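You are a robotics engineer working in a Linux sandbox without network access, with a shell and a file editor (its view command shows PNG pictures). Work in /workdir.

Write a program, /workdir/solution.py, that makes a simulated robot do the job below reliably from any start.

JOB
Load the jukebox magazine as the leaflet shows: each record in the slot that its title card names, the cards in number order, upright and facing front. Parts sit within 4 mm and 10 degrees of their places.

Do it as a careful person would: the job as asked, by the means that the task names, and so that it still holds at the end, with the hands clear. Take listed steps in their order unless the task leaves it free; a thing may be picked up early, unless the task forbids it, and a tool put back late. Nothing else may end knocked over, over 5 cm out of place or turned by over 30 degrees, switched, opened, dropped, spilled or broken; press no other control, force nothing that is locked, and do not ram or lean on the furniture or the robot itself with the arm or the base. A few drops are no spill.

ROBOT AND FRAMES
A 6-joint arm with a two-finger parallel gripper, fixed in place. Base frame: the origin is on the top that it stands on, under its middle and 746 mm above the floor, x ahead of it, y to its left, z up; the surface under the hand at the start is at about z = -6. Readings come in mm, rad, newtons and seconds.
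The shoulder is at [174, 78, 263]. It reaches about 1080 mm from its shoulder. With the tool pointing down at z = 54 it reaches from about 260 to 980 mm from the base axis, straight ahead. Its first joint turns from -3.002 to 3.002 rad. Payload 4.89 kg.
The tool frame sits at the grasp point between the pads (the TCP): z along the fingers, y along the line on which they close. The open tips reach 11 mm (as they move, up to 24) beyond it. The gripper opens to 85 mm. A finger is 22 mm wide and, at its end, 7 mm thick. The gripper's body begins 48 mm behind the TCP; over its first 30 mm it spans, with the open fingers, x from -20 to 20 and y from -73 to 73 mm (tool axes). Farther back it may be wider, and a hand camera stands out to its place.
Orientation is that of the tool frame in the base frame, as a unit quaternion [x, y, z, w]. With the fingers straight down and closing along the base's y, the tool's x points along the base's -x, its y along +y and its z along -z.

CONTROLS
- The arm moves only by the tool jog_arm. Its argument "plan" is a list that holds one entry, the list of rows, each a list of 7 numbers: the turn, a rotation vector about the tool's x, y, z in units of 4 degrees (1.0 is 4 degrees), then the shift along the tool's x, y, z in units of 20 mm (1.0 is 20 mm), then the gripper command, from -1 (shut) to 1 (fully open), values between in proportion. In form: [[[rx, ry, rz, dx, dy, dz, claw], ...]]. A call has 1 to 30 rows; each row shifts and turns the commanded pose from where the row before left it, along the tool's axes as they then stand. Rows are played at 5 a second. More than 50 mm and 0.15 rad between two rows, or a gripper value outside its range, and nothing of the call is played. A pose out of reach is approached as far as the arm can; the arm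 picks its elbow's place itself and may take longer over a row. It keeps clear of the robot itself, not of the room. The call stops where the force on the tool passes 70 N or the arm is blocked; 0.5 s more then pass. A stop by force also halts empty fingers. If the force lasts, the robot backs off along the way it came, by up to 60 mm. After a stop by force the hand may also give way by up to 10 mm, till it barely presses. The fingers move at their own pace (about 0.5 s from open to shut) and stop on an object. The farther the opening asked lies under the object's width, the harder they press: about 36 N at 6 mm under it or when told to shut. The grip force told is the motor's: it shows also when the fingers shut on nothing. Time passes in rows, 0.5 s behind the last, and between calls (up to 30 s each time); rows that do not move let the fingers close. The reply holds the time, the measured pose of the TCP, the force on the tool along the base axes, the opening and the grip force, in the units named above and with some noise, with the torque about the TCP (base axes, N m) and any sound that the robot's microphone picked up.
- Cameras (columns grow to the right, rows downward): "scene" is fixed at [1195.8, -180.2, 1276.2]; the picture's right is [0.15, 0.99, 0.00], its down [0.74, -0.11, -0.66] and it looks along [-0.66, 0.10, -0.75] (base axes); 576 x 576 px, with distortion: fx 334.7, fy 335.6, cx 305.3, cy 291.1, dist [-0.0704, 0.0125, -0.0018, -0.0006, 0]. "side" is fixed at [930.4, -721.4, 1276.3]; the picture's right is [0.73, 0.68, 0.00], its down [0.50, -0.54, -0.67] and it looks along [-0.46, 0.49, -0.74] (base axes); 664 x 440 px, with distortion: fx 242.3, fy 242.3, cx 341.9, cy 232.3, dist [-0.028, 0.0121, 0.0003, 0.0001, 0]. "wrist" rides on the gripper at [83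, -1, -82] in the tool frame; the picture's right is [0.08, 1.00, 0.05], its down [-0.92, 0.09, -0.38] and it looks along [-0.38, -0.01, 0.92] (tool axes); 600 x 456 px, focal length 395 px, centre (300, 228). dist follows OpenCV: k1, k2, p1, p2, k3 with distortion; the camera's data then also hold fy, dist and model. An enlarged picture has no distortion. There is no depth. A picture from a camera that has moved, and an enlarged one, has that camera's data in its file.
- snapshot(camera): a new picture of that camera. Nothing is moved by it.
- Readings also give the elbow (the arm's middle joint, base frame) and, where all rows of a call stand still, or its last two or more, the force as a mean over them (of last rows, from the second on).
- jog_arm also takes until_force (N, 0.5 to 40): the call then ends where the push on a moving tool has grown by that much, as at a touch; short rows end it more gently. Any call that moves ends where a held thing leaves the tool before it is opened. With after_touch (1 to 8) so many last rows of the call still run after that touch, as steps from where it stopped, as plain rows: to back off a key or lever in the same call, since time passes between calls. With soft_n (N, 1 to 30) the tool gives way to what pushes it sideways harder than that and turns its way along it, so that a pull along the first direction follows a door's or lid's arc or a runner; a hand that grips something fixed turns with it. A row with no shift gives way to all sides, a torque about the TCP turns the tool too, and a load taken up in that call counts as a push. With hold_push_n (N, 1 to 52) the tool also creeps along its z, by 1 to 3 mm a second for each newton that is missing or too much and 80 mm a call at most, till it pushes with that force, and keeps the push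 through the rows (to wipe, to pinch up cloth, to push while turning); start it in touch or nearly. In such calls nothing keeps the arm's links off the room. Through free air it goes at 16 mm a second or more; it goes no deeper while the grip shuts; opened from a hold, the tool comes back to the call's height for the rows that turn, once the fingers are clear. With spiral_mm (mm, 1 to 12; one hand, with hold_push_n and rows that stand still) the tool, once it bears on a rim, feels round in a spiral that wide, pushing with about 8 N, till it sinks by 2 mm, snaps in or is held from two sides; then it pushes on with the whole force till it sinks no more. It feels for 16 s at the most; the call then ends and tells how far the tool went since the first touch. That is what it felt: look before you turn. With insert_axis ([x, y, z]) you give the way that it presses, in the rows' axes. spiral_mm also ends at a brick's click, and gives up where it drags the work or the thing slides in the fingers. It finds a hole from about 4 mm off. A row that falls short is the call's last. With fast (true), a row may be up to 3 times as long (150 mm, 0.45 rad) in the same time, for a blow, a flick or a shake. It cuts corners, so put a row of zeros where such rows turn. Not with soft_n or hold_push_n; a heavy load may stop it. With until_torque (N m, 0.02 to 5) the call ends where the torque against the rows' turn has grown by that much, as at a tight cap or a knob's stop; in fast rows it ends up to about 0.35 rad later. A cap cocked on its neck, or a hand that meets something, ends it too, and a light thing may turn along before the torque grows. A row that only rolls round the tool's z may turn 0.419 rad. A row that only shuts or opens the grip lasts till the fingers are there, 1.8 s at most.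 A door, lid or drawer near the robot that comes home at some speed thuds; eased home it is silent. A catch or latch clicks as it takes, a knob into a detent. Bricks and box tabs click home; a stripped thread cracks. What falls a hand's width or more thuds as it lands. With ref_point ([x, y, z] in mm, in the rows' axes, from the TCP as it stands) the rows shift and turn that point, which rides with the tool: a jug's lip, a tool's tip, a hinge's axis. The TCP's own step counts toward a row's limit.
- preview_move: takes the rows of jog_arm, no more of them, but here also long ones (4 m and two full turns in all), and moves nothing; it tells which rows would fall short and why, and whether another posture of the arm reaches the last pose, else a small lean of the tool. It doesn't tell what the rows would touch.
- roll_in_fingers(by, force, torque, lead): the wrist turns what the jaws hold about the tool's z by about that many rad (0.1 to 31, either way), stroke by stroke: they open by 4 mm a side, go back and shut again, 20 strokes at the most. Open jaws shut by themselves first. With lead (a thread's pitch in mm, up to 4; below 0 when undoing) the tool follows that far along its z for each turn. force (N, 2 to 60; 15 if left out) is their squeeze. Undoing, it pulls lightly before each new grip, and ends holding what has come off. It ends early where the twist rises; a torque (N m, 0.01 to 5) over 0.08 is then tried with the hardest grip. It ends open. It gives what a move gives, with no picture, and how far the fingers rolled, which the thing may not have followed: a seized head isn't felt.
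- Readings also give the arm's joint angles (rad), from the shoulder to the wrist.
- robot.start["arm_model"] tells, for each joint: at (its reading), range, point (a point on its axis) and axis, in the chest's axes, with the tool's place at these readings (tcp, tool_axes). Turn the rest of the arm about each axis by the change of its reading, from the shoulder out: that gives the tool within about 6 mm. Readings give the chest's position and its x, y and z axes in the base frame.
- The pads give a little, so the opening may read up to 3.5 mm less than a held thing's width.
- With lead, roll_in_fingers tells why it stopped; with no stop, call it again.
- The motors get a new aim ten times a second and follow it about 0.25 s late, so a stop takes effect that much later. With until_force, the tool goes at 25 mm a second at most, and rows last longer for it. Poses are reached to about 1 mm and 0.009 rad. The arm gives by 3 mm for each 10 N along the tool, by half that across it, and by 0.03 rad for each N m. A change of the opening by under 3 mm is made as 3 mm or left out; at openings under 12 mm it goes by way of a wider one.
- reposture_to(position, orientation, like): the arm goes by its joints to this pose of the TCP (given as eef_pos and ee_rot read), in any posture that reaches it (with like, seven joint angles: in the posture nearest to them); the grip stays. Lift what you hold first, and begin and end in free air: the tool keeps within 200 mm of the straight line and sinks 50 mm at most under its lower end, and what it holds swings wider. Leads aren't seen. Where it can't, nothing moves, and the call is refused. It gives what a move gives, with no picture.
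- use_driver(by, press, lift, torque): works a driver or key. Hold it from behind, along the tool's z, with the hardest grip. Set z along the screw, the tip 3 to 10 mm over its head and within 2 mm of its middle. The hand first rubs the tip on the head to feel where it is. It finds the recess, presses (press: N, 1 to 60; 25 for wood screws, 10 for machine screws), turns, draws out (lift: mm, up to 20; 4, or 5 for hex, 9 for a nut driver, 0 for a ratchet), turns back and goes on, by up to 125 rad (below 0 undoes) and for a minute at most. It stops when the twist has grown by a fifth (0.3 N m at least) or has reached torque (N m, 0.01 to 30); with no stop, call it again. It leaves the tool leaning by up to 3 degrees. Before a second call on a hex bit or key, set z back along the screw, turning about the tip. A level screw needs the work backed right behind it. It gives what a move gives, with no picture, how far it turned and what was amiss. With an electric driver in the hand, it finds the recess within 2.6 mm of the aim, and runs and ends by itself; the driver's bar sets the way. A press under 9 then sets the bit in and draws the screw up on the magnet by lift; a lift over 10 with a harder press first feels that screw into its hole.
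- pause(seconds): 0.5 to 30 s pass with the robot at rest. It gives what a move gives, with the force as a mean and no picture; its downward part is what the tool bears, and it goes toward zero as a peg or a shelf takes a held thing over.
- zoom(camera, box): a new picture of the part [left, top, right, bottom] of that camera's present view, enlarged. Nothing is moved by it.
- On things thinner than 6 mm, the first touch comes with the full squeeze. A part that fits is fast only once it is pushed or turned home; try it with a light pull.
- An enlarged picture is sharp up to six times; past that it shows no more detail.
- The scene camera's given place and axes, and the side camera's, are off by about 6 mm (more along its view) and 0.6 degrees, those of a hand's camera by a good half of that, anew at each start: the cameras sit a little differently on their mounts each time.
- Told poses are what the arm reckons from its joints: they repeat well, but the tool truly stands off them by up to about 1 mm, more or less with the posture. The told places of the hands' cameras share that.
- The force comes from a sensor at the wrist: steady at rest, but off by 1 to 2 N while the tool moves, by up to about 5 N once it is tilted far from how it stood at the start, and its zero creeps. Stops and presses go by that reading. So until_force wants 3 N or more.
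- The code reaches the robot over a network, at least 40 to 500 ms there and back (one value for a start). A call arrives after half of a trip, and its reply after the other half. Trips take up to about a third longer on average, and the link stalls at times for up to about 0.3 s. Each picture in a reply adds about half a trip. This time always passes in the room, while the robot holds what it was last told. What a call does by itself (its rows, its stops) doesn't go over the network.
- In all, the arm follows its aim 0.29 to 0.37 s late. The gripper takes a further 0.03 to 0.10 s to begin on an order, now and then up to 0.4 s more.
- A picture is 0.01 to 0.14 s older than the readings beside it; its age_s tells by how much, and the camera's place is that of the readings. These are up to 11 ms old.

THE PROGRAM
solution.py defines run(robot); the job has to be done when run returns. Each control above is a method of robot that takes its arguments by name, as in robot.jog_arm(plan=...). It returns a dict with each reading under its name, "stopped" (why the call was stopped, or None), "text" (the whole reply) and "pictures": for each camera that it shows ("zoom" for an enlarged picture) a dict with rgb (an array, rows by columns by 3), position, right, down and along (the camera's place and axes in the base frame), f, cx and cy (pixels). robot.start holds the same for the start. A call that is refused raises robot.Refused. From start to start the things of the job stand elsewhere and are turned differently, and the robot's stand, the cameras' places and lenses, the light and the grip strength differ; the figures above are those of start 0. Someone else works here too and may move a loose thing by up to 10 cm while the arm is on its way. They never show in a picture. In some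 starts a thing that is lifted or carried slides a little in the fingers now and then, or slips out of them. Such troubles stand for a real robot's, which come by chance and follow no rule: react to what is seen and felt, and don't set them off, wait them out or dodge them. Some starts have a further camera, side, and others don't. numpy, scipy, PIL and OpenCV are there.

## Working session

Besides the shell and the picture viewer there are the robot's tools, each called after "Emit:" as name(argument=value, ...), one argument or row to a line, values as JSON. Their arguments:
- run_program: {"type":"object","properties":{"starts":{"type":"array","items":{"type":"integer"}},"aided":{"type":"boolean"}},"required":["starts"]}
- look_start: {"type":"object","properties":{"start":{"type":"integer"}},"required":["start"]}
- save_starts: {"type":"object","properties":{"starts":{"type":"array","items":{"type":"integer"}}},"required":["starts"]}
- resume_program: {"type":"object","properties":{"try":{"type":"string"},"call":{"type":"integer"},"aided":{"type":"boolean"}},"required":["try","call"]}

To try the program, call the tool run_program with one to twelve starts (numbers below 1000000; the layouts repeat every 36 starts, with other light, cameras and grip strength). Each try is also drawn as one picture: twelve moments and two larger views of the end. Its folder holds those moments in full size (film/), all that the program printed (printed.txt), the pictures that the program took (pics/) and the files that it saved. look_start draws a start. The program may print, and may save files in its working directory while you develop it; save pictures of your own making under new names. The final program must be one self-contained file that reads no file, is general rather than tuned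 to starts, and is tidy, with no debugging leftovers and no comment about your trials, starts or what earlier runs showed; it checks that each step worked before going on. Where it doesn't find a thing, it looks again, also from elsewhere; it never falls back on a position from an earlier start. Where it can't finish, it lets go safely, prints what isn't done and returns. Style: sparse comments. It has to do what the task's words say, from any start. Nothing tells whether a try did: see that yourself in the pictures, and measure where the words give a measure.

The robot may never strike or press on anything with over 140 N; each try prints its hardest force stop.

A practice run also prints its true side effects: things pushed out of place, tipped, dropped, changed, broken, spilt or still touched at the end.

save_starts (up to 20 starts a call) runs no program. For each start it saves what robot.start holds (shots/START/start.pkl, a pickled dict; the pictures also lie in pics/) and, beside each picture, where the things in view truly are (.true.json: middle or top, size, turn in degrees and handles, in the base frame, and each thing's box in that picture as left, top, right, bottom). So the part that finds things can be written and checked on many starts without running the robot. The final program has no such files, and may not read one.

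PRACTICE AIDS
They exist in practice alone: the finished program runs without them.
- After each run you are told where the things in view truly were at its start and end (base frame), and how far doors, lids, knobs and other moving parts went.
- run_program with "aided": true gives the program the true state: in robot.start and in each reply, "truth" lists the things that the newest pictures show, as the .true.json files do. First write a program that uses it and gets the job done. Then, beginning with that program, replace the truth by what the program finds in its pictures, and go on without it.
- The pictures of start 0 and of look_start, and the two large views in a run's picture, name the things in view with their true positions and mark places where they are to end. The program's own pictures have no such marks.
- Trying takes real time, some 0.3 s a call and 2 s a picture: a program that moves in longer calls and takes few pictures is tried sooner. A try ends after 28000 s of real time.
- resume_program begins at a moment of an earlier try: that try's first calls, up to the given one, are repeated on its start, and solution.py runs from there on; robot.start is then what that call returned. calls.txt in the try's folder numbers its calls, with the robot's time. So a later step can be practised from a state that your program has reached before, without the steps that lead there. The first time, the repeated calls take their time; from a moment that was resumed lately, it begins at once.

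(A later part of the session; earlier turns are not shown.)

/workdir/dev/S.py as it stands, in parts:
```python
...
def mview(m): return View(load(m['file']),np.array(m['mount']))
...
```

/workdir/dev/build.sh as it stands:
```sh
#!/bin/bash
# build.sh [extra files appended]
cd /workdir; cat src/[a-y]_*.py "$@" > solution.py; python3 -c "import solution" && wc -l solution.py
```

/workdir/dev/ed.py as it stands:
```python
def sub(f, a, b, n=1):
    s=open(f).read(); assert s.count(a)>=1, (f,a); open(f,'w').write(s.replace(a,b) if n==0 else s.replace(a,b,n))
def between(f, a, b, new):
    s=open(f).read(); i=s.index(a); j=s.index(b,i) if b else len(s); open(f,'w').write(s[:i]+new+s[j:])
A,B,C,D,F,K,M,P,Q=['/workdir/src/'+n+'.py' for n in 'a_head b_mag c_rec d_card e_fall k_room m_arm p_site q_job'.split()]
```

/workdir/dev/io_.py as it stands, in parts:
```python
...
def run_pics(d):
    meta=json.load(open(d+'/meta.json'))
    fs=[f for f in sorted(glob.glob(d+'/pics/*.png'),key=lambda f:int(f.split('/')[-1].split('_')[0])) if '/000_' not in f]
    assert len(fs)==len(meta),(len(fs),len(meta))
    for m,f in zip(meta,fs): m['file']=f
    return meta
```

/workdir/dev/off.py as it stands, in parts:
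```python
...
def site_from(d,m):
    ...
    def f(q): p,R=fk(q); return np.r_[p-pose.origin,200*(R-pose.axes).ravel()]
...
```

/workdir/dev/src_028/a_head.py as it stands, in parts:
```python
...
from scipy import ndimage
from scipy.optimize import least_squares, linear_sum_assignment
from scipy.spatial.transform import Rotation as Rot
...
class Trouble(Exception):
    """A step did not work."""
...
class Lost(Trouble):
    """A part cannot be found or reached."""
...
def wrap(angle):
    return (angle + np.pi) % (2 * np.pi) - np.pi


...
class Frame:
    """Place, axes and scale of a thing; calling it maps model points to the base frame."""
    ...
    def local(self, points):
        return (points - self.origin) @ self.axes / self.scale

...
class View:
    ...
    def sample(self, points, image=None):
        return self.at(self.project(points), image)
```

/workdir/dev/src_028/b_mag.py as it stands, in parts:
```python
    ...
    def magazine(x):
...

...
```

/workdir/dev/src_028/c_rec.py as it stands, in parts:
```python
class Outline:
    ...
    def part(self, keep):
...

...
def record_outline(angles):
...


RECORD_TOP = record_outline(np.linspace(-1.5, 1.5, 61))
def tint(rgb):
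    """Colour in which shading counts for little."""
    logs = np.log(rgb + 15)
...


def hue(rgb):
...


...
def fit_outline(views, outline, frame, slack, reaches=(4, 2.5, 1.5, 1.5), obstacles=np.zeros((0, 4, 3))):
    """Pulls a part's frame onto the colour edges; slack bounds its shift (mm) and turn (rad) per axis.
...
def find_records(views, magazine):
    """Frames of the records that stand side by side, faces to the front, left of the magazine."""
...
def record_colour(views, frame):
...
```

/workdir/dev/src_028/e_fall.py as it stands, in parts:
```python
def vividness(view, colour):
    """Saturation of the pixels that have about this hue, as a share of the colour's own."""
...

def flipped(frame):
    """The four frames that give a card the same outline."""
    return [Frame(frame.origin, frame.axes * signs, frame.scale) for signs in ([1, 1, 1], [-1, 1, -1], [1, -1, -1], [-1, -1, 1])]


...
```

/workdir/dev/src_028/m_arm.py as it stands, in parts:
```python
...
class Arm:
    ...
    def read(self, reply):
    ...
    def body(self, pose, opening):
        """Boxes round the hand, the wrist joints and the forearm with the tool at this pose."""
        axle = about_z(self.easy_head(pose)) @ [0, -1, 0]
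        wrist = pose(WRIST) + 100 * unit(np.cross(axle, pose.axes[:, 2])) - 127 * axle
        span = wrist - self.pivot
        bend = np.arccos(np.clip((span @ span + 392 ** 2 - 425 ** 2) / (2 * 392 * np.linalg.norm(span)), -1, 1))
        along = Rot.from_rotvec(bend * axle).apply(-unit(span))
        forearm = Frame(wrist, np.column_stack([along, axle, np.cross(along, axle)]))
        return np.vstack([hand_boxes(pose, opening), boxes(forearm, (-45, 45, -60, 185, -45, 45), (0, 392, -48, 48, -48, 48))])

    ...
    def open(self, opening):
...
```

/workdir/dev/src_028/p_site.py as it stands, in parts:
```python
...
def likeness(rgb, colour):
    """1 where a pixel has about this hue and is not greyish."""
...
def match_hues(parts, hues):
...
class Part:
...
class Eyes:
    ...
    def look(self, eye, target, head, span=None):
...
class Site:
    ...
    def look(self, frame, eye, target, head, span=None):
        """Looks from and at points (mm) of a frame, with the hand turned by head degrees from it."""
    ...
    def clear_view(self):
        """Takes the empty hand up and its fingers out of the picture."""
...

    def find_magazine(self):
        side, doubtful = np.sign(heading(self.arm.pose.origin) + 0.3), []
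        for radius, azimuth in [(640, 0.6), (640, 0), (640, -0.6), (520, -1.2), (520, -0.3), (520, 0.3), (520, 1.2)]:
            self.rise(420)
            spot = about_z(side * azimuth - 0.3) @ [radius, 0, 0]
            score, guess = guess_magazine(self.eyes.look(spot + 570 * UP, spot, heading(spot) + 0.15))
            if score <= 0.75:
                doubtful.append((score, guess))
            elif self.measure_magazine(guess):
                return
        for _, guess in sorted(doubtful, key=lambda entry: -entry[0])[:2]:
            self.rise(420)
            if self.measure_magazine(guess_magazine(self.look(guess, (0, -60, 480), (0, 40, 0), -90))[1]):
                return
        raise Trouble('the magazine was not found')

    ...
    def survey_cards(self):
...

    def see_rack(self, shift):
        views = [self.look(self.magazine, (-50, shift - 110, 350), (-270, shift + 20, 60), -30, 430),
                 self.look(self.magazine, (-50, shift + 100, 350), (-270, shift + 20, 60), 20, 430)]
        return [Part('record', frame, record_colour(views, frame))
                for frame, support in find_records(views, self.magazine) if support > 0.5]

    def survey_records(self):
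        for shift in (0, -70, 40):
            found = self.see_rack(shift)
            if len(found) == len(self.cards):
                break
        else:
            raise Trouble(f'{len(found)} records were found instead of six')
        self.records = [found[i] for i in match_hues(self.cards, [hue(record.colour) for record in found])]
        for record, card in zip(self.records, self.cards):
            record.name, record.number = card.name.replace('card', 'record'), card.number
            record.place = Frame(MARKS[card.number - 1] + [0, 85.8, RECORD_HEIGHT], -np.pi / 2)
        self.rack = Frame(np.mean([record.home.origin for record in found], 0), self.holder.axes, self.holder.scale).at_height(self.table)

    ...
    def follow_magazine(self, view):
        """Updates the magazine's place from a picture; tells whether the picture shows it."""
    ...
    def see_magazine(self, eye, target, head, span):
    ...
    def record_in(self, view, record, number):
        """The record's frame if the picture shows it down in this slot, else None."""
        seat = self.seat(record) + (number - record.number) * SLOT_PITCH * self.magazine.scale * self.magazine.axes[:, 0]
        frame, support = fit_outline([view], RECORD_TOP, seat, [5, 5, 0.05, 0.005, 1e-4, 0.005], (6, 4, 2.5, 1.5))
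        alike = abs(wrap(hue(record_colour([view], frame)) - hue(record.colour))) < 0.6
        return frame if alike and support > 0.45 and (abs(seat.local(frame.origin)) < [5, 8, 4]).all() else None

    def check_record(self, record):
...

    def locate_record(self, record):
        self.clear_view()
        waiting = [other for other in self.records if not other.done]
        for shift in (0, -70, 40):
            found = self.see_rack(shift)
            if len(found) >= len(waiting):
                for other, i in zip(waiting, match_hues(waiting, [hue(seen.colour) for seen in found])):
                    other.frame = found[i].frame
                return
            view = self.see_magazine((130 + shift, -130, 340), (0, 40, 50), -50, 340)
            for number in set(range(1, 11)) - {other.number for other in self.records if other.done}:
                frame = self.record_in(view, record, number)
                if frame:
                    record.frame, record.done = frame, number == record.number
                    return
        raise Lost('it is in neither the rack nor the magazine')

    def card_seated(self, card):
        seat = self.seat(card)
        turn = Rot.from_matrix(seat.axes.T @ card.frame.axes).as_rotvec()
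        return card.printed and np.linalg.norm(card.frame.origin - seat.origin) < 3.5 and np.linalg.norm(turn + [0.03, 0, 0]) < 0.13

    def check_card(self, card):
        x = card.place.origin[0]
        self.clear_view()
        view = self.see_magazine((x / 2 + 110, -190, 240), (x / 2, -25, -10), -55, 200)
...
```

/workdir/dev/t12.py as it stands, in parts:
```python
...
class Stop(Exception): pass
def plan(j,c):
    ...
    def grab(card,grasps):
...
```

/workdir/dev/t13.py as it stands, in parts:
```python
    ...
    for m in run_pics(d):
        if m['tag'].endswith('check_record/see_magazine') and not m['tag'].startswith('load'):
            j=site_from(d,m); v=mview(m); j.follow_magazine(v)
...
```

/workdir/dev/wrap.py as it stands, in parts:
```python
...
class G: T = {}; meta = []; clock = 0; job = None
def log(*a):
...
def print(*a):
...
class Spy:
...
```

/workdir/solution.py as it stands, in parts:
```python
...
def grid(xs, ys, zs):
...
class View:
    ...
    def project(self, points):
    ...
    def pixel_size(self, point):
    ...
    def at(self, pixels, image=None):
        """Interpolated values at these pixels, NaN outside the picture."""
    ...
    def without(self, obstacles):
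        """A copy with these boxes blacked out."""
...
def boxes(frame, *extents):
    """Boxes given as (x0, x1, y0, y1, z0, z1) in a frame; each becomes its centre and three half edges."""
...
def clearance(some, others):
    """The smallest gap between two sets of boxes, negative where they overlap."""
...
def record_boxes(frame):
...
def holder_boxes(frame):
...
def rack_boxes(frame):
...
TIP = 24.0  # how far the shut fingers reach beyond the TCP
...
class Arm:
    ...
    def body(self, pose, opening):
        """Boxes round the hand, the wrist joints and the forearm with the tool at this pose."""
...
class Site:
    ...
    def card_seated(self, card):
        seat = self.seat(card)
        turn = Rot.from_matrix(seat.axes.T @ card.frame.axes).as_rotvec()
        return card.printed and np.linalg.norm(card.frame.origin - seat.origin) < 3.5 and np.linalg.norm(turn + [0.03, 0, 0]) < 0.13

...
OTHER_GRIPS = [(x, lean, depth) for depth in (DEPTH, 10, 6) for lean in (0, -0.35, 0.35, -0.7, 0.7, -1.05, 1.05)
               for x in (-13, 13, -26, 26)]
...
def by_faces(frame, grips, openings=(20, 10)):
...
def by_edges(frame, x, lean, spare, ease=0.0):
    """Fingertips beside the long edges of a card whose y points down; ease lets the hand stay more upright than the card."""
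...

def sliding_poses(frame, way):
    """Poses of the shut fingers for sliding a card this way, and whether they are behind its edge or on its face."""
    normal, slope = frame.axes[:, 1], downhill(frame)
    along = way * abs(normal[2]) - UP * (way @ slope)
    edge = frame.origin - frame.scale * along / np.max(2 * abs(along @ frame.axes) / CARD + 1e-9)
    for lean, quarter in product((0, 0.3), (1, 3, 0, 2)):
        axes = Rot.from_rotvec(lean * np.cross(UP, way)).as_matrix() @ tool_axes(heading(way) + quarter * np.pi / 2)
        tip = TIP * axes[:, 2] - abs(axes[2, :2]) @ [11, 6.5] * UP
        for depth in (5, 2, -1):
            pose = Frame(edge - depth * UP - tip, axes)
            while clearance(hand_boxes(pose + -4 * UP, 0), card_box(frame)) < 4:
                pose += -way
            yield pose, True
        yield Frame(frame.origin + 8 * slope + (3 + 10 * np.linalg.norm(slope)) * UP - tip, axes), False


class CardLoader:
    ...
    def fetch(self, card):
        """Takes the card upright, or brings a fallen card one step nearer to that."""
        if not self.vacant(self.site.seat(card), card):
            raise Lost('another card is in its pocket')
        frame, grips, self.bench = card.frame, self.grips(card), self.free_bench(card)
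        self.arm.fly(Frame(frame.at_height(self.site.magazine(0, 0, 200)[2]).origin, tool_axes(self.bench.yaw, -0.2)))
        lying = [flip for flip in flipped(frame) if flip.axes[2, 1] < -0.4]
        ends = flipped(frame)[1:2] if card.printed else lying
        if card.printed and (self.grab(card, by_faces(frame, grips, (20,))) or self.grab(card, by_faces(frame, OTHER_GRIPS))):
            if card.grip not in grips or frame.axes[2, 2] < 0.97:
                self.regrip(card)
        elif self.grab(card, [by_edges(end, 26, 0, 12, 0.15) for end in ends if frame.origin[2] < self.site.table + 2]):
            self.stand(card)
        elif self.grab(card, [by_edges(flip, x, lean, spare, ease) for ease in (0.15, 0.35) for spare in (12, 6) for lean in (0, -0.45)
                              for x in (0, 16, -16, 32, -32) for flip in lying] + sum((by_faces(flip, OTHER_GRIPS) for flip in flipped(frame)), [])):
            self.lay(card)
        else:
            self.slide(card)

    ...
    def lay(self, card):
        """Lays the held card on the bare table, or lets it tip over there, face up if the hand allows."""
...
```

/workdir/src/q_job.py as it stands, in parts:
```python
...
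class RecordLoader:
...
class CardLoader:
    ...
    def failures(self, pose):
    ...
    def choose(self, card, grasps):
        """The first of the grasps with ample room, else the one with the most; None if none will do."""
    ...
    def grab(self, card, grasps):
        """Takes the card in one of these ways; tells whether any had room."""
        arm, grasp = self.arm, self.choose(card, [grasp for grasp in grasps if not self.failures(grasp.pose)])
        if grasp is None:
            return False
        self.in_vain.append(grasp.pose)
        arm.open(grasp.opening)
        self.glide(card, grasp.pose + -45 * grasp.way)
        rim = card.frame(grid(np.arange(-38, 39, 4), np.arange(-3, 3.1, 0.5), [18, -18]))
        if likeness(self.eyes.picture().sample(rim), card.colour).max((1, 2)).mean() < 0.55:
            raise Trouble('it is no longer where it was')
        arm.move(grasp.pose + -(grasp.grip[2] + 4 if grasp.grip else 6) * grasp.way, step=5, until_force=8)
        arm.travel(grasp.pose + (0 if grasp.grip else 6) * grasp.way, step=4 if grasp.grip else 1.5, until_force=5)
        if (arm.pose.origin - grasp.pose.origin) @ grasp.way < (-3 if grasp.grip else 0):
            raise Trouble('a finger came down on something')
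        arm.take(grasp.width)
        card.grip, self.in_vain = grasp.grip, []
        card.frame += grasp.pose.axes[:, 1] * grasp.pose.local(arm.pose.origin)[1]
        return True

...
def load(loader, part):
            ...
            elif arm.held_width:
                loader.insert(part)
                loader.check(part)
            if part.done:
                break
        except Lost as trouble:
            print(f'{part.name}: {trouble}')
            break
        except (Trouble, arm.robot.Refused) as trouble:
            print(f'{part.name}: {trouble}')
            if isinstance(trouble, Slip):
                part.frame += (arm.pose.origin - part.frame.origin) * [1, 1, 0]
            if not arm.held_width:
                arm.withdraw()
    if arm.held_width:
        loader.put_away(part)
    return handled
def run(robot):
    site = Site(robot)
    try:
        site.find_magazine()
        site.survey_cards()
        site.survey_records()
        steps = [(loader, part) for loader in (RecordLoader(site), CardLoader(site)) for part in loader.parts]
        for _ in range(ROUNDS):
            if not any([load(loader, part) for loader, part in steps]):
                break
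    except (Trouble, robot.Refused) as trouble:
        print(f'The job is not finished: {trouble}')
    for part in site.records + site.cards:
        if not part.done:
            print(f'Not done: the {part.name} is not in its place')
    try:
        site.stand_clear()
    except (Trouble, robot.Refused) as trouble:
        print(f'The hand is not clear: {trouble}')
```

```bash
cd /workdir && python3 - <<'P'
exec(open('/workdir/dev/ed.py').read())
sub(M,"(-45, 45, -60, 185, -45, 45), (0, 392, -48, 48, -48, 48)","(-70, 70, -65, 185, -60, 60), (0, 392, -55, 55, -55, 55)")
sub(Q,"""        arm, grasp = self.arm, self.choose(card, [grasp for grasp in grasps if not self.failures(grasp.pose)])
""","""        grasps = [grasp for grasp in grasps if grasp.pose.axes[2, 2] < -0.5 and not self.failures(grasp.pose)]
        arm, grasp = self.arm, self.choose(card, grasps)
""")
sub(F,"def flipped(frame):",'''def search_record(views, colour, home):
    """The frame of a record of this colour that stands or leans near home, and how well the pictures bear it out."""
    images = [np.dstack([vividness(view, colour), tint(cv2.GaussianBlur(view.rgb, (0, 0), 1))]) for view in views]
    rim = record_outline(np.linspace(-2.2, 2.2, 31)).points

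    def placed(x):
        return home(x[:, :3]).reshape(-1, 3), home.axes @ Rot.from_euler('ZX', x[:, 3:]).as_matrix()

    def misfit(x):
        centres, turns = placed(x.T)
        rings = centres[:, None] + home.scale * np.multiply.outer([0.7, 0.96, 1.04], rim)[:, None] @ turns.swapaxes(1, 2)
        total = 0
        for view, image in zip(views, images):
            face, inside, outside = view.sample(rings, image)
            vivid, edge = np.minimum(inside[..., 0] / 0.4, 1), np.minimum(np.linalg.norm(inside - outside, axis=-1) / 0.3, 1)
            total += np.nan_to_num(vivid * (0.2 + 0.6 * edge) + 0.2 * np.minimum(face[..., 0] / 0.4, 1)).mean(1)
        return -total / len(views)

    bounds = [(-170, 170), (-110, 110), (-35, 45), (-0.5, 0.5), (-0.7, 0.7)]
    searches = [differential_evolution(misfit, bounds, 'rand1bin', 150, 60, seed=seed, polish=False, updating='deferred', vectorized=True)
                for seed in range(3)]
    (centre,), (axes,) = placed(min(searches, key=lambda search: search.fun).x[None])
    return fit_outline(views, RECORD_TOP, Frame(centre, axes, home.scale), [5, 5, 5, 0.1, 1e-4, 0.1])


def flipped(frame):''')
sub(A,"import least_squares,","import differential_evolution, least_squares,")
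P
cat > dev/t19.py <<'P'
exec(open('/workdir/dev/off.py').read())
np.set_printoptions(suppress=True,precision=1,linewidth=200)
print(open('/workdir/dev/io_.py').read()) if len(sys.argv)<2 else 0
P
export OMP_NUM_THREADS=1; dev/build.sh; python3 dev/t19.py; cat dev/S.py; timeout 500 python3 dev/t17.py 6 1 | tail -n +2 | cut -c1-100
```

```text
1465 solution.py
import json,cv2,numpy as np,glob,sys
sys.path.insert(0,'/workdir/dev')
from mont import mont
def load(f):
    d=json.load(open(f[:-4]+'.json'))
    for k in('position','right','down','along','dist'):
        if k in d:d[k]=np.array(d[k],float)
    d['rgb']=cv2.imread(f)[:,:,::-1].copy();d['name']=f
    return d
def run_pics(d):
    meta=json.load(open(d+'/meta.json'))
    fs=[f for f in sorted(glob.glob(d+'/pics/*.png'),key=lambda f:int(f.split('/')[-1].split('_')[0])) if '/000_' not in f]
    assert len(fs)==len(meta),(len(fs),len(meta))
    for m,f in zip(meta,fs): m['file']=f
    return meta

import glob,sys
for _f in sorted(glob.glob('/workdir/src/[a-y]_*.py')): exec(compile(open(_f).read(),_f,'exec'))
sys.path.insert(0,'/workdir/dev')
from io_ import load,run_pics,mont
np.set_printoptions(suppress=True,precision=2,linewidth=200)
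def true_mag(T):
    m=T['record magazine'];s=(m['size'][0]+m['size'][1])/(271+234.2);yaw=np.radians(m['yaw'])
    return Frame(np.array(m['centre'])+about_z(yaw)@[0,-40.2*s,28.8*s],yaw,s)
def bgr(v): return np.ascontiguousarray(np.clip(np.nan_to_num(v.rgb if hasattr(v,'rgb') else v),0,255).astype(np.uint8)[...,::-1])
def mview(m): return View(load(m['file']),np.array(m['mount']))
def mmag(m): return Frame(m['mag'][:3],m['mag'][3],m['mag'][4])
def mtool(m): return Frame(m['pos'],np.array(m['axes']))
def dots(im,P,col=(255,255,0),r=12):
    for p in np.reshape(P,(-1,2)):
        if np.isfinite(p).all() and abs(p).max()<5000: cv2.circle(im,tuple(np.round(p*16).astype(int)),r,col,-1,cv2.LINE_AA,4)
    return im
end 0 -0.2 ['[-13.0, -0.7, 16.0]'] regrip 1
end 0 -0.2 ['[-26.0, -0.7, 16.0]'] regrip 1
end 0 -0.2 ['[13.0, -0.7, 6.0]'] regrip 2
end 0 0.2 ['[-13.0, -0.7, 16.0]'] regrip 4
end 1 -0.2 ['[-13.0, -0.7, 16.0]'] lay 1
end 1 -0.2 ['[-26.0, -0.7, 16.0]'] lay 1
end 1 -0.2 ['[13.0, -0.7, 6.0]'] lay 2
end 1 0.2 ['[13.0, 0.4, 16.0]'] regrip 4
end 2 -0.2 ['[-13.0, 0.7, 6.0]'] lay 2
end 2 -0.2 ['[13.0, 0.7, 16.0]'] lay 2
end 2 0.2 ['[-13.0, -0.7, 16.0]'] regrip 4
end 3 -0.2 ['[-13.0, 0.7, 6.0]'] regrip 2
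end 3 -0.2 ['[13.0, 0.7, 16.0]'] regrip 2
end 3 0.2 ['[-13.0, 0.7, 16.0]'] regrip 4
free 0 1
free 1 2
free 2 1
home 3 4
```

```bash
cd /workdir && cat > dev/t19.py <<'P'
exec(open('/workdir/dev/off.py').read())
np.set_printoptions(suppress=True,precision=0,linewidth=200); rng=np.random.default_rng(0)
for d in sys.argv[1:]:
    ms=run_pics(d); done=[]; out=[]
    for a,b in zip(ms,ms[1:]):
        if a['tag'].endswith('see_rack') and b['tag'].endswith('see_rack') and a['part'] not in done:
            done.append(a['part']); j=site_from(d,ms[-1]); views=[mview(a),mview(b)]
            for r in j.records:
                if a['part'] in('',r.name):
                    t0=time.time(); f,s=search_record(views,r.colour,r.home+(0 if a['part'] else rng.uniform(-1,1,3)*[80,60,15]))
                    out.append('%s%s %.2f/%.0f'%('*'*bool(a['part']),r.name[:3],s,np.linalg.norm(f.local(b['truth'][r.name]['centre']))))
    print(d[-7:],' '.join(out),'%.0fs'%(time.time()-t0),flush=True)
P
export OMP_NUM_THREADS=1; (timeout 550 python3 dev/t19.py runs/029_start3{0,1,3} runs/020_start27 > /tmp/a &  timeout 550 python3 dev/t19.py runs/029_start3 runs/023_start{8,4,11} > /tmp/b; wait); cat /tmp/a /tmp/b
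```

```text
Traceback (most recent call last):
  File "/workdir/dev/t19.py", line 10, in <module>
    t0=time.time(); f,s=search_record(views,r.colour,r.home+(0 if a['part'] else rng.uniform(-1,1,3)*[80,60,15]))
                        ~~~~~~~~~~~~~^^^^^^^^^^^^^^^^^^^^^^^^^^^^^^^^^^^^^^^^^^^^^^^^^^^^^^^^^^^^^^^^^^^^^^^^^^^^
  File "/workdir/src/e_fall.py", line 78, in search_record
    searches = [differential_evolution(misfit, bounds, 'rand1bin', 150, 60, seed=seed, polish=False, updating='deferred', vectorized=True)
                ~~~~~~~~~~~~~~~~~~~~~~^^^^^^^^^^^^^^^^^^^^^^^^^^^^^^^^^^^^^^^^^^^^^^^^^^^^^^^^^^^^^^^^^^^^^^^^^^^^^^^^^^^^^^^^^^^^^^^^^^^^
ValueError: Please select a valid mutation strategy
Traceback (most recent call last):
  File "/workdir/dev/t19.py", line 10, in <module>
    t0=time.time(); f,s=search_record(views,r.colour,r.home+(0 if a['part'] else rng.uniform(-1,1,3)*[80,60,15]))
                        ~~~~~~~~~~~~~^^^^^^^^^^^^^^^^^^^^^^^^^^^^^^^^^^^^^^^^^^^^^^^^^^^^^^^^^^^^^^^^^^^^^^^^^^^^
  File "/workdir/src/e_fall.py", line 78, in search_record
    searches = [differential_evolution(misfit, bounds, 'rand1bin', 150, 60, seed=seed, polish=False, updating='deferred', vectorized=True)
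                ~~~~~~~~~~~~~~~~~~~~~~^^^^^^^^^^^^^^^^^^^^^^^^^^^^^^^^^^^^^^^^^^^^^^^^^^^^^^^^^^^^^^^^^^^^^^^^^^^^^^^^^^^^^^^^^^^^^^^^^^^^
ValueError: Please select a valid mutation strategy
```

```bash
cd /workdir && python3 - <<'P'
exec(open('/workdir/dev/ed.py').read())
between(F,"    searches = [diff","    return fit_outline(views, RECORD_TOP","""    best = differential_evolution(misfit, bounds, strategy='rand1bin', maxiter=250, popsize=60, recombination=0.9, seed=0,
                                  polish=False, updating='deferred', vectorized=True)
    (centre,), (axes,) = placed(best.x[None])
""")
P
export OMP_NUM_THREADS=1; (timeout 550 python3 dev/t19.py runs/029_start3{0,1,3} runs/020_start27 > /tmp/a 2>&1 &  timeout 550 python3 dev/t19.py runs/029_start3 runs/023_start{8,4,11} > /tmp/b 2>&1; wait); tail -qn4 /tmp/a /tmp/b
```

```text
start30 red 0.91/0 yel 0.98/1 gre 0.84/0 blu 0.99/0 ora 0.93/1 pur 0.99/42 *blu 0.93/1 1s
start31 red 0.91/2 yel 0.96/3 gre 0.88/2 blu 1.00/1 ora 0.82/2 pur 0.98/2 *red 0.95/1 *ora 0.84/1 1s
start33 red 0.84/1 yel 0.93/2 gre 0.86/1 blu 0.97/2 ora 0.77/2 pur 0.96/1 1s
start27 red 0.94/1 yel 0.97/2 gre 0.90/1 blu 0.98/1 ora 0.80/1 pur 0.98/42 *pur 0.95/1 1s
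_start3 red 0.95/1 yel 0.92/42 gre 0.84/2 blu 0.98/2 ora 0.27/67 pur 0.74/3 *pur 0.80/4 1s
_start8 red 0.93/2 yel 0.98/2 gre 0.91/2 blu 0.98/2 ora 0.91/2 pur 0.97/2 *red 0.90/2 *blu 1.00/2 1s
_start4 red 0.96/2 yel 0.96/2 gre 0.88/2 blu 0.97/1 ora 0.84/3 pur 0.98/2 1s
start11 red 0.91/3 yel 0.98/4 gre 0.86/3 blu 0.98/3 ora 0.75/4 pur 0.98/40 1s
```

```bash
cd /workdir && python3 - <<'P'
exec(open('/workdir/dev/ed.py').read())
sub(F,'''def search_record(views, colour, home):
    """The frame of a record of this colour that stands or leans near home, and how well the pictures bear it out."""''','''def search_record(views, colour, home, taken):
    """Frame and support of a record of this colour that stands or leans near home, away from the places taken."""''')
sub(F,"        return -total / len(views)\n\n    bounds","        return (np.linalg.norm(centres[:, None] - taken, axis=2).min(1) < 20) - total / len(views)\n\n    bounds")
between(P,"    def see_rack(self, shift):","    def survey_records(",'''    def see_rack(self, shift):
        """Two pictures of the rack, and the records that stand in its slots."""
        views = [self.look(self.magazine, (-50, shift - 110, 350), (-270, shift + 20, 60), -30, 430),
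                 self.look(self.magazine, (-50, shift + 100, 350), (-270, shift + 20, 60), 20, 430)]
        return views, [Part('record', frame, record_colour(views, frame))
                       for frame, support in find_records(views, self.magazine) if support > 0.5]

''')
sub(P,"""            found = self.see_rack(shift)
            if len(found) == len""","""            found = self.see_rack(shift)[1]
            if len(found) == len""")
between(P,"    def locate_record(self, record):","    def card_seated(",'''    def locate_record(self, record):
        self.clear_view()
        waiting = [other for other in self.records if not other.done]
        taken = np.array([other.frame.origin for other in self.records if other is not record])
        for shift in (0, -70, 40):
            views, found = self.see_rack(shift)
            frame, support = search_record(views, record.colour, record.home, taken)
            seen = support > 0.6 and np.linalg.norm(frame.origin - taken, axis=1).min() > 15
            if len(found) >= len(waiting):
                for other, i in zip(waiting, match_hues(waiting, [hue(part.colour) for part in found])):
                    other.frame = found[i].frame
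                if not seen or np.linalg.norm(frame.origin - record.frame.origin) < 5:
                    return
            if seen:
                record.frame = frame
                return
            view = self.see_magazine((130 + shift, -130, 340), (0, 40, 50), -50, 340)
            for number in set(range(1, 11)) - {other.number for other in self.records if other.done}:
                frame = self.record_in(view, record, number)
                if frame:
                    record.frame, record.done = frame, number == record.number
                    return
        raise Lost('it stands in neither the rack nor the magazine')

''')
sub('/workdir/dev/t19.py',"*[80,60,15]))","*[80,60,15]),np.array([o.home.origin for o in j.records if o is not r]))")
P
cat > dev/expG.py <<'P'

# deliberate drops of records while they are lifted; no cards
TRIES = 6
_insert = RecordLoader.insert
def insert(self, record):
    if not hasattr(G, 'rng'): G.rng = np.random.default_rng(int(abs(self.site.magazine.origin[0]) * 10)); G.victims = list(range(6))
    k = self.parts.index(record)
    if k in G.victims:
        G.victims.remove(k); G.fuse = int(G.rng.integers(3, 6))
    _insert(self, record)
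RecordLoader.insert = insert
G.fuse = None
_get = Spy.__getattr__
def _jog(self, plan, **k):
    call = _get(self, 'jog_arm')
    if G.fuse is None or not G.job.arm.held_width:
        G.fuse = None
        return call(plan=plan, **k)
    rows = [r[:6] + [r[6] if i < G.fuse else -0.85] for i, r in enumerate(plan[0][:G.fuse + 3])]
    call(plan=[rows]); r = call(plan=[[[0] * 6 + [-1]]]); log('DROPPED', G.fuse, len(plan[0])); G.fuse = None
    return r
Spy.jog_arm = _jog
_load = load
def load(loader, part):
    if 'card' in part.name: raise Trouble('experiment ends')
    return _load(loader, part)
P
export OMP_NUM_THREADS=1; (timeout 550 python3 dev/t19.py runs/029_start3{0,1,3} runs/020_start27 > /tmp/a 2>&1 &  timeout 550 python3 dev/t19.py runs/029_start3 runs/023_start{8,4,11} > /tmp/b 2>&1; wait); tail -qn4 /tmp/a /tmp/b; dev/build.sh dev/wrap.py dev/expG.py
```

```text
start30 red 0.91/0 yel 0.98/1 gre 0.84/0 blu 0.99/0 ora 0.93/2 pur 0.98/1 *blu 0.93/1 1s
start31 red 0.90/2 yel 0.96/3 gre 0.87/2 blu 1.00/1 ora 0.82/2 pur 0.98/2 *red 0.95/1 *ora 0.87/1 1s
start33 red 0.84/1 yel 0.25/82 gre 0.85/1 blu 0.97/2 ora 0.77/2 pur 0.96/1 1s
start27 red 0.93/1 yel 0.96/2 gre 0.90/1 blu 0.98/1 ora 0.80/1 pur 0.98/1 *pur 0.95/1 1s
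_start3 red 0.95/1 yel 0.26/77 gre 0.84/2 blu 0.98/2 ora 0.92/2 pur 0.76/3 *pur 0.88/4 1s
_start8 red 0.93/2 yel 0.98/2 gre 0.91/2 blu 0.98/2 ora 0.86/2 pur 0.97/2 *red 0.91/2 *blu 1.00/2 1s
_start4 red 0.96/2 yel 0.96/2 gre 0.87/2 blu 0.97/1 ora 0.83/3 pur 0.98/2 1s
start11 red 0.92/3 yel 0.98/4 gre 0.86/3 blu 0.98/3 ora 0.79/2 pur 0.97/3 2s
1610 solution.py
```

Emit:
run_program(
  starts=[30,31,5],
  aided=true,
)

```text
start 30: the program ran to its end; ended at 509 s after 283 calls; force stops 0; side effects: none; picture: runs/030_start30/film.png
truly, at the start (base frame, mm): red record middle [335.0, -773.0, 99.0], turned 94.0 degrees; red title card middle [309.0, -281.0, 23.0], turned 94.0 degrees; yellow record middle [459.0, -796.0, 99.0], turned 94.0 degrees; yellow title card middle [414.0, -169.0, 23.0], turned 94.0 degrees; green record middle [252.0, -757.0, 99.0], turned 94.0 degrees; green title card middle [364.0, -278.0, 23.0], turned 94.0 degrees; blue record middle [376.0, -780.0, 99.0], turned 94.0 degrees; blue title card middle [302.0, -176.0, 23.0], turned 94.0 degrees; orange record middle [293.0, -765.0, 99.0], turned 94.0 degrees; orange title card middle [358.0, -172.0, 23.0], turned 94.0 degrees; purple record middle [418.0, -788.0, 99.0], turned 94.0 degrees; purple title card middle [420.0, -274.0, 23.0], turned 94.0 degrees; record magazine middle [333.0, -502.0, 28.0], turned 94.0 degrees; magazine leaflet middle [6.0, -513.0, 123.0], turned 91.0 degrees
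truly, at the end (base frame, mm): red record middle [295.0, -615.0, 99.0], turned 4.0 degrees; red title card middle [309.0, -281.0, 23.0], turned 94.0 degrees; yellow record middle [291.0, -565.0, 99.0], turned 4.0 degrees; yellow title card middle [414.0, -169.0, 23.0], turned 94.0 degrees; green record middle [290.0, -541.0, 99.0], turned 4.0 degrees; green title card middle [364.0, -278.0, 23.0], turned 94.0 degrees; blue record middle [286.0, -494.0, 99.0], turned 4.0 degrees; blue title card middle [302.0, -176.0, 23.0], turned 94.0 degrees; orange record middle [173.0, -767.0, 23.0], turned 85.0 degrees; orange title card middle [358.0, -172.0, 23.0], turned 94.0 degrees; purple record middle [279.0, -397.0, 99.0], turned 4.0 degrees; purple title card middle [420.0, -274.0, 23.0], turned 94.0 degrees; record magazine middle [333.0, -502.0, 28.0], turned 94.0 degrees

start 31: the program ran to its end; ended at 590 s after 302 calls; force stops 0; side effects: none; picture: runs/030_start31/film.png
truly, at the start (base frame, mm): red record middle [722.0, -442.0, 105.0], turned 130.0 degrees; red title card middle [413.0, -61.0, 28.0], turned 130.0 degrees; yellow record middle [838.0, -387.0, 105.0], turned 130.0 degrees; yellow title card middle [432.0, 94.0, 28.0], turned 130.0 degrees; green record middle [645.0, -479.0, 105.0], turned 130.0 degrees; green title card middle [457.0, -25.0, 28.0], turned 130.0 degrees; blue record middle [761.0, -424.0, 105.0], turned 130.0 degrees; blue title card middle [344.0, 22.0, 28.0], turned 130.0 degrees; orange record middle [683.0, -461.0, 105.0], turned 130.0 degrees; orange title card middle [388.0, 58.0, 28.0], turned 130.0 degrees; purple record middle [799.0, -405.0, 105.0], turned 130.0 degrees; purple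 title card middle [500.0, 11.0, 28.0], turned 130.0 degrees
truly, at the end (base frame, mm): red record middle [584.0, -336.0, 105.0], turned 33.0 degrees; red title card middle [413.0, -61.0, 28.0], turned 130.0 degrees; yellow record middle [559.0, -296.0, 105.0], turned 32.0 degrees; yellow title card middle [432.0, 94.0, 28.0], turned 130.0 degrees; green record middle [546.0, -275.0, 105.0], turned 32.0 degrees; green title card middle [457.0, -25.0, 28.0], turned 130.0 degrees; blue record middle [520.0, -232.0, 105.0], turned 32.0 degrees; blue title card middle [344.0, 22.0, 28.0], turned 130.0 degrees; orange record middle [494.0, -191.0, 105.0], turned 32.0 degrees; orange title card middle [388.0, 58.0, 28.0], turned 130.0 degrees; purple record middle [468.0, -149.0, 105.0], turned 32.0 degrees; purple title card middle [500.0, 11.0, 28.0], turned 130.0 degrees; record magazine middle [567.0, -218.0, 33.0], turned 122.0 degrees

start 5: the program ran to its end; ended at 525 s after 309 calls; force stops 0; side effects: jm record1 on the floor; picture: runs/030_start5/film.png
truly, at the start (base frame, mm): red record middle [744.0, -330.0, 97.0], turned 133.0 degrees; red title card middle [408.0, 33.0, 24.0], turned 133.0 degrees; yellow record middle [849.0, -271.0, 97.0], turned 133.0 degrees; yellow title card middle [417.0, 181.0, 24.0], turned 133.0 degrees; green record middle [673.0, -370.0, 97.0], turned 133.0 degrees; green title card middle [447.0, 70.0, 24.0], turned 133.0 degrees; blue record middle [779.0, -310.0, 97.0], turned 133.0 degrees; blue title card middle [339.0, 107.0, 24.0], turned 133.0 degrees; orange record middle [708.0, -350.0, 97.0], turned 133.0 degrees; orange title card middle [378.0, 144.0, 24.0], turned 133.0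 degrees; purple record middle [814.0, -291.0, 97.0], turned 133.0 degrees; purple title card middle [486.0, 107.0, 24.0], turned 133.0 degrees
truly, at the end (base frame, mm): red record middle [614.0, -228.0, 97.0], turned 43.0 degrees; red title card middle [408.0, 33.0, 24.0], turned 133.0 degrees; yellow record middle [1579.0, -1044.0, -657.0], turned 133.0 degrees; yellow title card middle [417.0, 181.0, 24.0], turned 133.0 degrees; green record middle [566.0, -178.0, 97.0], turned 43.0 degrees; green title card middle [447.0, 70.0, 24.0], turned 133.0 degrees; blue record middle [1095.0, -318.0, -1.0], turned 57.0 degrees; blue title card middle [339.0, 107.0, 24.0], turned 133.0 degrees; orange record middle [503.0, -110.0, 97.0], turned 43.0 degrees; orange title card middle [378.0, 144.0, 24.0], turned 133.0 degrees; purple record middle [470.0, -75.0, 97.0], turned 43.0 degrees; purple title card middle [486.0, 107.0, 24.0], turned 133.0 degrees; record magazine middle [574.0, -121.0, 29.0], turned 133.0 degrees; magazine leaflet middle [323.0, -222.0, 133.0], turned 135.0 degrees
```

```bash
cd /workdir && dev/ls.sh runs/030_* | cut -c1-260; dev/build.sh
```

```text
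== 030_start30 508.9 s NOT DONE ['orange re', 'red card ', 'yellow ca', 'green car', 'blue card', 'orange ca', 'purple ca'] max 424.2mm 17deg
   redR: (drop) "slip" @P(-535,57,101|0,-0,10 e0)
   yelR: (drop) "slip" @P(-564,-65,100|-0,0,10 e1)
   greR: (drop) "slip" @P(-515,139,101|0,-0,10 e1)
   bluR: (drop) "slip" @P(-545,22,101|0,-0,10 e1)
   oraR: (drop) "slip" "it stands in neither the rack nor "
   purR: (drop) "slip" @P(-555,-26,101|0,0,10 e0) "experiment ends"
== 030_start31 589.6 s NOT DONE ['red card ', 'yellow ca', 'green car', 'blue card', 'orange ca', 'purple ca'] max 431.6mm 2deg
   redR: (drop) "slip" @P(-528,56,101|-0,0,10 e1) "slip" @P(-528,56,101|-0,0,10 e1)
   yelR: (drop) "slip" @P(-558,-59,101|-0,-0,10 e2)
   greR: (drop) "slip" @P(-508,131,100|-0,0,10 e2)
   bluR: (drop) "slip" @P(-537,14,101|0,0,10 e1)
   oraR: (drop) "slip" @P(-448,116,123|0,-2,10 e0)
   purR: (drop) "slip" @P(-548,-25,101|0,0,10 e1) "experiment ends"
== 030_start5 525.4 s NOT DONE ['yellow re', 'blue reco', 'red card ', 'yellow ca', 'green car', 'blue card', 'orange ca', 'purple ca'] max 1546.0mm 90deg
   redR: (drop) "slip" @P(-559,64,101|0,-0,10 e1)
   yelR: (drop) "slip" @P(-223,86,101|0,-0,10 e1078) "it is no longer where it was" "it stands in neither the rack nor "
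   greR: (drop) "slip" @P(-540,143,100|-0,-0,10 e1)
   bluR: (drop) "slip" "it stands in neither the rack nor "
   oraR: (drop) "slip" @P(-551,105,100|-0,-0,10 e2)
   purR: (drop) "slip" @P(-579,-21,101|0,0,10 e1) "experiment ends"
1473 solution.py
```

```bash
cd /workdir && for d in runs/030_*; do grep -E "LOAD|took|DROPPED" $d/log.txt | awk '/LOAD/{printf "\n%s", $3} /DROPPED/{printf " fuse %s/%s %s", $3,$4,last} /took/{match($0,/inhand.*/); last=substr($0,RSTART+7,24)}' | tr '\n' ';'; echo; done
cat > dev/t20.py <<'P'
exec(open('/workdir/dev/off.py').read())
pos,neg=[],[]
for d in sys.argv[1:]:
    ms=run_pics(d)
    for m in ms:
        if m['tag'].endswith(('check_record/see_magazine','locate_record/see_magazine')):
            j=site_from(d,m); r=next(r for r in j.records if r.name==m['part']); v=mview(m); j.follow_magazine(v); k=j.records.index(r)
            first=np.linalg.norm(j.records[-1].frame.origin-j.records[-1].home.origin)<20
            for n in [r.number]+(list(range(r.number+1,11,2)) if first else []):
                seat=j.seat(r)+(n-r.number)*24*j.magazine.scale*j.magazine.axes[:,0]
                f,s=fit_outline([v],RECORD_TOP,seat,[5,5,0.05,0.005,1e-4,0.005],(6,4,2.5,1.5))
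                e=(s,np.nanmean(likeness(v.sample(f(0.96*RECORD_TOP.points[10:-10])),r.colour)),abs(wrap(hue(record_colour([v],f))-hue(r.colour))),d[-7:],r.name[:3])
                (pos if n==r.number and 'check' in m['tag'] else neg).append(e)
f=lambda L:' '.join('%.2f/%.2f/%.2f%s%s'%e for e in L)
print(len(pos),'low support',f(sorted(pos)[:4]),'\nlow likeness',f(sorted(pos,key=lambda e:e[1])[:5]))
print(len(neg),'passing',f(sorted([e for e in neg if e[0]>.45 and e[2]<.6],key=lambda e:-e[1])[:6]),sum(e[0]>.45 and e[2]<.6 for e in neg))
P
export OMP_NUM_THREADS=1; (timeout 560 python3 dev/t20.py runs/030_* runs/023_* > /tmp/a 2>&1 &  timeout 560 python3 dev/t20.py runs/020_* > /tmp/b 2>&1; wait); tail -qn4 /tmp/a /tmp/b
```

```text
;red fuse 3/22 [-0.6 -0.2 80.7] tilt 90;yellow fuse 3/22 [-0.8 -0.4 79.8] tilt 90;green fuse 4/22 [-0.4  0.4 80.8] tilt 90;blue fuse 4/22 [-0.8 -0.1 80.4] tilt 90;orange fuse 5/22 [ 0.7  0.4 79.4] tilt 90;purple fuse 3/22 [-0.6 -0.2 80.9] tilt 90
;red fuse 3/23 [-1.   0.4 80.3] tilt 90;yellow fuse 3/23 [ 1.2 -0.4 79.8] tilt 90;green fuse 5/23 [ 0.3  0.1 81.2] tilt 90;blue fuse 3/23 [-0.4 -0.1 80.8] tilt 90;orange fuse 5/23 [-1.1  0.3 80.8] tilt 90;purple fuse 3/23 [ 0.4  0.1 80.4] tilt 90
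;red fuse 4/22 [-0.8  0.2 76.3] tilt 90;yellow fuse 5/22 [ 0.  -0.3 74.8] tilt 90;green fuse 3/22 [-0.2  0.2 75.8] tilt 90;blue fuse 5/22 [-2.1 -0.  76.9] tilt 90;orange fuse 3/22 [-0.9  0.5 77.2] tilt 90;purple fuse 4/22 [-1.4  0.1 77.3] tilt 90
  return np.nanmedian(view.sample(frame(0.96 * RECORD_TOP.points[15:-15])), axis=0)
93 low support 0.61/0.90/0.19start22yel 0.62/0.90/0.22_start2yel 0.70/0.93/0.16start18yel 0.74/1.00/0.08_start8yel 
low likeness 0.98/0.68/0.13_start2pur 0.98/0.71/0.15_start2pur 1.00/0.74/0.09_start8pur 1.00/0.75/0.09_start8pur 0.95/0.75/0.42_start8gre
183 passing 0.48/0.15/0.48_start5yel 0.46/0.04/0.32_start4yel 2
  return np.nanmedian(view.sample(frame(0.96 * RECORD_TOP.points[15:-15])), axis=0)
138 low support 0.54/0.93/0.14start24yel 0.54/0.95/0.20start26yel 0.59/1.00/0.08start25pur 0.66/0.88/0.16start15yel 
low likeness 1.00/0.20/0.55start26gre 0.95/0.36/0.25start27pur 0.95/0.45/0.27start27pur 0.90/0.48/0.48start20gre 0.85/0.77/0.38start15gre
180 passing 0.46/0.02/0.58start15red 0.46/0.00/0.04start25yel 0.48/0.00/0.26start27yel 3
```

```bash
cd /workdir && python3 - <<'P'
exec(open('/workdir/dev/ed.py').read())
sub(P,"""        alike = abs(wrap(hue(record_colour([view], frame)) - hue(record.colour))) < 0.6
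        return frame if alike and support > 0.45 and (abs(seat.local(frame.origin)) < [5, 8, 4]).all() else None
""","""        alike = likeness(view.sample(frame(0.96 * RECORD_TOP.points[10:-10])), record.colour).mean()
        return frame if support > max(0.45, 0.95 - alike) and (abs(seat.local(frame.origin)) < [5, 8, 4]).all() else None
""")
sub(P,"    def find_magazine(self):",'''    def survey(self):
        for _ in range(3):
            self.cards = []
            try:
                self.find_magazine()
                self.survey_cards()
                self.survey_records()
                return
            except Trouble as trouble:
                print(f'Looking again: {trouble}')
        raise Lost('the things of the job were not all found')

    def find_magazine(self):''')
sub(Q,"""        site.find_magazine()
        site.survey_cards()
        site.survey_records()
""","        site.survey()\n")
sub(Q,"except (Trouble, arm.robot.Refused)","except (Trouble, ValueError, arm.robot.Refused)")
sub(Q,"except (Trouble, robot.Refused)","except (Trouble, ValueError, robot.Refused)")
P
dev/build.sh; awk 'length>130{print FILENAME": "$0}' src/*.py
```

```text
1483 solution.py
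src/c_rec.py:         strength, slope = (np.linalg.norm(np.nan_to_num(p[:, 6:] - p[:, :-6]), axis=2) for p in (view.at(line, image), view.at(line)))
src/e_fall.py:     rim = np.vstack([grid(np.linspace(-34, 34, 5), 0, [19, -19]).reshape(-1, 3), grid([40, -40], 0, [16, 13, -12, -16]).reshape(-1, 3)])
src/e_fall.py:         across *= np.sign((across * (pixels - view.project(frame.origin))).sum(1, keepdims=True)) * 1.2 / view.pixel_size(frame.origin)
src/k_room.py:     body = [(-20, 20, -38, 38, -190, -48), (-58, 40, -32, 32, -190, -82), (40, 106, -16, 16, -118, -76), (-60, 60, -60, 60, -300, -190)]
src/k_room.py:     walls = [(x - 45, x + 45, y + front, y + front + 6.5, 6, top) for x, y in HOLDER_SLOTS for front, top in ((-6.5, 15), (0, 20))]
src/k_room.py:     return boxes(frame, (-100, 100, -124, 124, 0, 6), *[(y / 4 - 66, y / 4 + 66, y - 7, y + 7, 6, 45) for y in range(-100, 101, 40)])
src/p_site.py:         for eye, head, span in [((-60, -90, 340), -112, 240), ((0, -90, 330), 90, 240), ((90, -100, 290), 0, 280), ((30, -210, 240), -82, 230)]:
src/p_site.py:         self.rack = Frame(np.mean([record.home.origin for record in found], 0), self.holder.axes, self.holder.scale).at_height(self.table)
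src/p_site.py:         return card.printed and np.linalg.norm(card.frame.origin - seat.origin) < 3.5 and np.linalg.norm(turn + [0.03, 0, 0]) < 0.13
src/p_site.py:         return view.without(np.vstack([holder_boxes(self.holder), rack_boxes(self.rack), *(record_boxes(record.frame) for record in self.records)]))
src/p_site.py:         for area in [card.frame.origin, self.holder(30, -150, 0), self.magazine(-40, -130, 0), self.holder(170, 0, 0), self.magazine(-280, -160, 0)]:
src/q_job.py:         return clearance(np.vstack([self.arm.body(grasp.pose + -back * grasp.way, grasp.opening) for back in (0, 15, 45)]), obstacles)
src/q_job.py:         return sum(np.linalg.norm(pose.origin - other.origin) < 18 and np.linalg.norm(pose.axes - other.axes) < 0.7 for other in self.in_vain)
src/q_job.py:         elif self.grab(card, [by_edges(flip, x, lean, spare, ease) for ease in (0.15, 0.35) for spare in (12, 6) for lean in (0, -0.45)
src/q_job.py:                               for x in (0, 16, -16, 32, -32) for flip in lying] + sum((by_faces(flip, OTHER_GRIPS) for flip in flipped(frame)), [])):
src/q_job.py:         places = [(magazine, x + 12, y, z - CARD[2] / 2) for x, y, z in POCKETS[:2:-1]] + [(holder, x, y, 7.7) for x, y in HOLDER_SLOTS]
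src/q_job.py:                 worth = 7 * pushed - 20 * self.failures(Frame(pose.origin, yaw)) - pose.axes[2, 2] - (pose(0, 0, TIP) - frame.origin)[2] / 30
src/q_job.py:         """Pushes the card by its edge, or else draws it along under a fingertip, a little downhill so that it comes to lie flat."""
```

```bash
cd /workdir && python3 - <<'P'
exec(open('/workdir/dev/ed.py').read())
def brk(f,a,b,n): sub(f,a+' '+b,a+'\n'+' '*n+b)
brk(C,"axis=2)","for p in (view.at(line, image)",27)
brk(F,"[19, -19]).reshape(-1, 3),","grid([40, -40]",21)
sub(F,"""        across *= np.sign((across * (pixels - view.project(frame.origin))).sum(1, keepdims=True)) * 1.2 / view.pixel_size(frame.origin)
""","""        outward = np.sign((across * (pixels - view.project(frame.origin))).sum(1, keepdims=True))
        across *= outward * 1.2 / view.pixel_size(frame.origin)
""")
brk(K,"(-58, 40, -32, 32, -190, -82),","(40, 106",12)
brk(K,"y + front + 6.5, 6, top)","for x, y in HOLDER",13)
sub(K,"    return boxes(frame, (-100, 100, -124, 124, 0, 6), *[(y / 4 - 66, y / 4 + 66, y - 7, y + 7, 6, 45) for y in range(-100, 101, 40)])","    slots = [(y / 4 - 66, y / 4 + 66, y - 7, y + 7, 6, 45) for y in range(-100, 101, 40)]\n    return boxes(frame, (-100, 100, -124, 124, 0, 6), *slots)")
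brk(P,"((0, -90, 330), 90, 240),","((90, -100, 290)",32)
sub(P,"        self.rack = Frame(np.mean([record.home.origin for record in found], 0), self","        middle = np.mean([record.home.origin for record in found], 0)\n        self.rack = Frame(middle, self")
sub(P,"""        turn = Rot.from_matrix(seat.axes.T @ card.frame.axes).as_rotvec()
        return card.printed and np.linalg.norm(card.frame.origin - seat.origin) < 3.5 and np.linalg.norm(turn + [0.03, 0, 0]) < 0.13""","""        turn = Rot.from_matrix(seat.axes.T @ card.frame.axes).as_rotvec() + [0.03, 0, 0]
        return card.printed and np.linalg.norm(card.frame.origin - seat.origin) < 3.5 and np.linalg.norm(turn) < 0.13""")
sub(P,"        return view.without(np.vstack([holder_boxes(self.holder), rack_boxes(self.rack), *(record_boxes(record.frame) for record in self.records)]))","        records = [record_boxes(record.frame) for record in self.records]\n        return view.without(np.vstack([holder_boxes(self.holder), rack_boxes(self.rack), *records]))")
brk(P,"self.magazine(-40, -130, 0),","self.holder(170, 0, 0)",21)
sub(Q,"        return clearance(np.vstack([self.arm.body(grasp.pose + -back * grasp.way, grasp.opening) for back in (0, 15, 45)]), obstacles)","        bodies = [self.arm.body(grasp.pose + -back * grasp.way, grasp.opening) for back in (0, 15, 45)]\n        return clearance(np.vstack(bodies), obstacles)")
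brk(Q,"< 0.7","for other in self.in_vain)",19)
between(Q,"        elif self.grab(card, [by_edges(flip, x, lean","            self.lay(card)","        elif self.grab(card, any_grasps(frame)):\n")
sub(Q,"""        lying = [flip for flip in flipped(frame) if flip.axes[2, 1] < -0.4]
        ends = flipped(frame)[1:2] if card.printed else lying
""","""        ends = flipped(frame)[1:2] if card.printed else lying(frame)
""")
sub(Q,"def sliding_poses(",'''def lying(frame):
    return [flip for flip in flipped(frame) if flip.axes[2, 1] < -0.4]


def any_grasps(frame):
    choices = product((0.15, 0.35), (12, 6), (0, -0.45), (0, 16, -16, 32, -32), lying(frame))
    grasps = [by_edges(flip, x, lean, spare, ease) for ease, spare, lean, x, flip in choices]
    return grasps + [grasp for flip in flipped(frame) for grasp in by_faces(flip, OTHER_GRIPS)]


def sliding_poses(''')
sub(Q,"POCKETS[:2:-1]] + [(holder","POCKETS[:2:-1]]\n        places += [(holder")
sub(Q,"""                worth = 7 * pushed - 20 * self.failures(Frame(pose.origin, yaw)) - pose.axes[2, 2] - (pose(0, 0, TIP) - frame.origin)[2] / 30
""","""                depth = (frame.origin - pose(0, 0, TIP))[2]
                worth = 7 * pushed - 20 * self.failures(Frame(pose.origin, yaw)) - pose.axes[2, 2] + depth / 30
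""")
sub(Q,"Pushes the card by its edge, or else draws it along under a fingertip, a little downhill so that it comes to lie flat.","Pushes the card by its edge or draws it under a fingertip, a little downhill so that it comes to lie flat.")
P
dev/build.sh; cp -r src dev/src_031; OMP_NUM_THREADS=1 python3 dev/t12.py runs/029_start35 | cut -c1-130; grep -n '#' solution.py | cut -c1-150
```

```text
1505 solution.py
start35 red  [-223. -115.    1.] [ 0. 10.  0.] drag -3.8 [ -0. -30.] from [-223. -122.    5.] 180 6s
start35 red  [-162.  -71.   49.] [10. -2. -0.] grab [-166, -49, -19] [-13.0, 0.7, 16.0] regrip 0s
start35 gree [-128. -163.    1.] [ -0. -10.   0.] grab [170, 0, 0] None to [100.0, -76.0, 46.0] [90, -83, 0] 0s
start35 gree [-162.  -71.   50.] [-10.   2.  -0.] grab [14, 49, 18] [-13.0, -0.7, 16.0] regrip 0s
start35 blue [34. 42. 18.] [  1. -10.   3.] grab [27, -8, 7] None to [281.0, -191.0, 18.0] [0, -29, -9] 3s
start35 blue [61. 25. 15.] [-0. -9. -4.] push 3.6 [40.  0.] from [ 4. 25. 10.] 90 14s
start35 blue [94. 28.  8.] [  0. -10.  -0.] grab [0, -1, 0] None to [292.0, -194.0, -12.0] [0, 0, 1] 1s
start35 blue [  -4. -190.    1.] [ -0. -10.  -0.] grab [179, 0, 0] None to [100.0, -76.0, 46.0] [90, -83, 0] 0s
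start35 blue [-160.  -72.   50.] [-10.   2.  -0.] grab [14, 49, 19] [-13.0, -0.7, 16.0] regrip 0s
132:# The magazine's frame lies amid the ten red marks of its number strip: x from slot 1 to 10, y to the back.
623:# The holder's frame lies on the table amid its slots, which are listed from the front.
637:TIP = 24.0  # how far the shut fingers reach beyond the TCP
638:WRIST = (0, 0, -242)  # where the axes of the last two joints meet
1162:# A way to take a card: the tool's pose, the way it comes in, the opening before and after, and
1163:# for a grasp by the faces its grip (place along the card, lean, depth).
1443:                # On its way out the front finger tips the card against the pocket's back wall.
```

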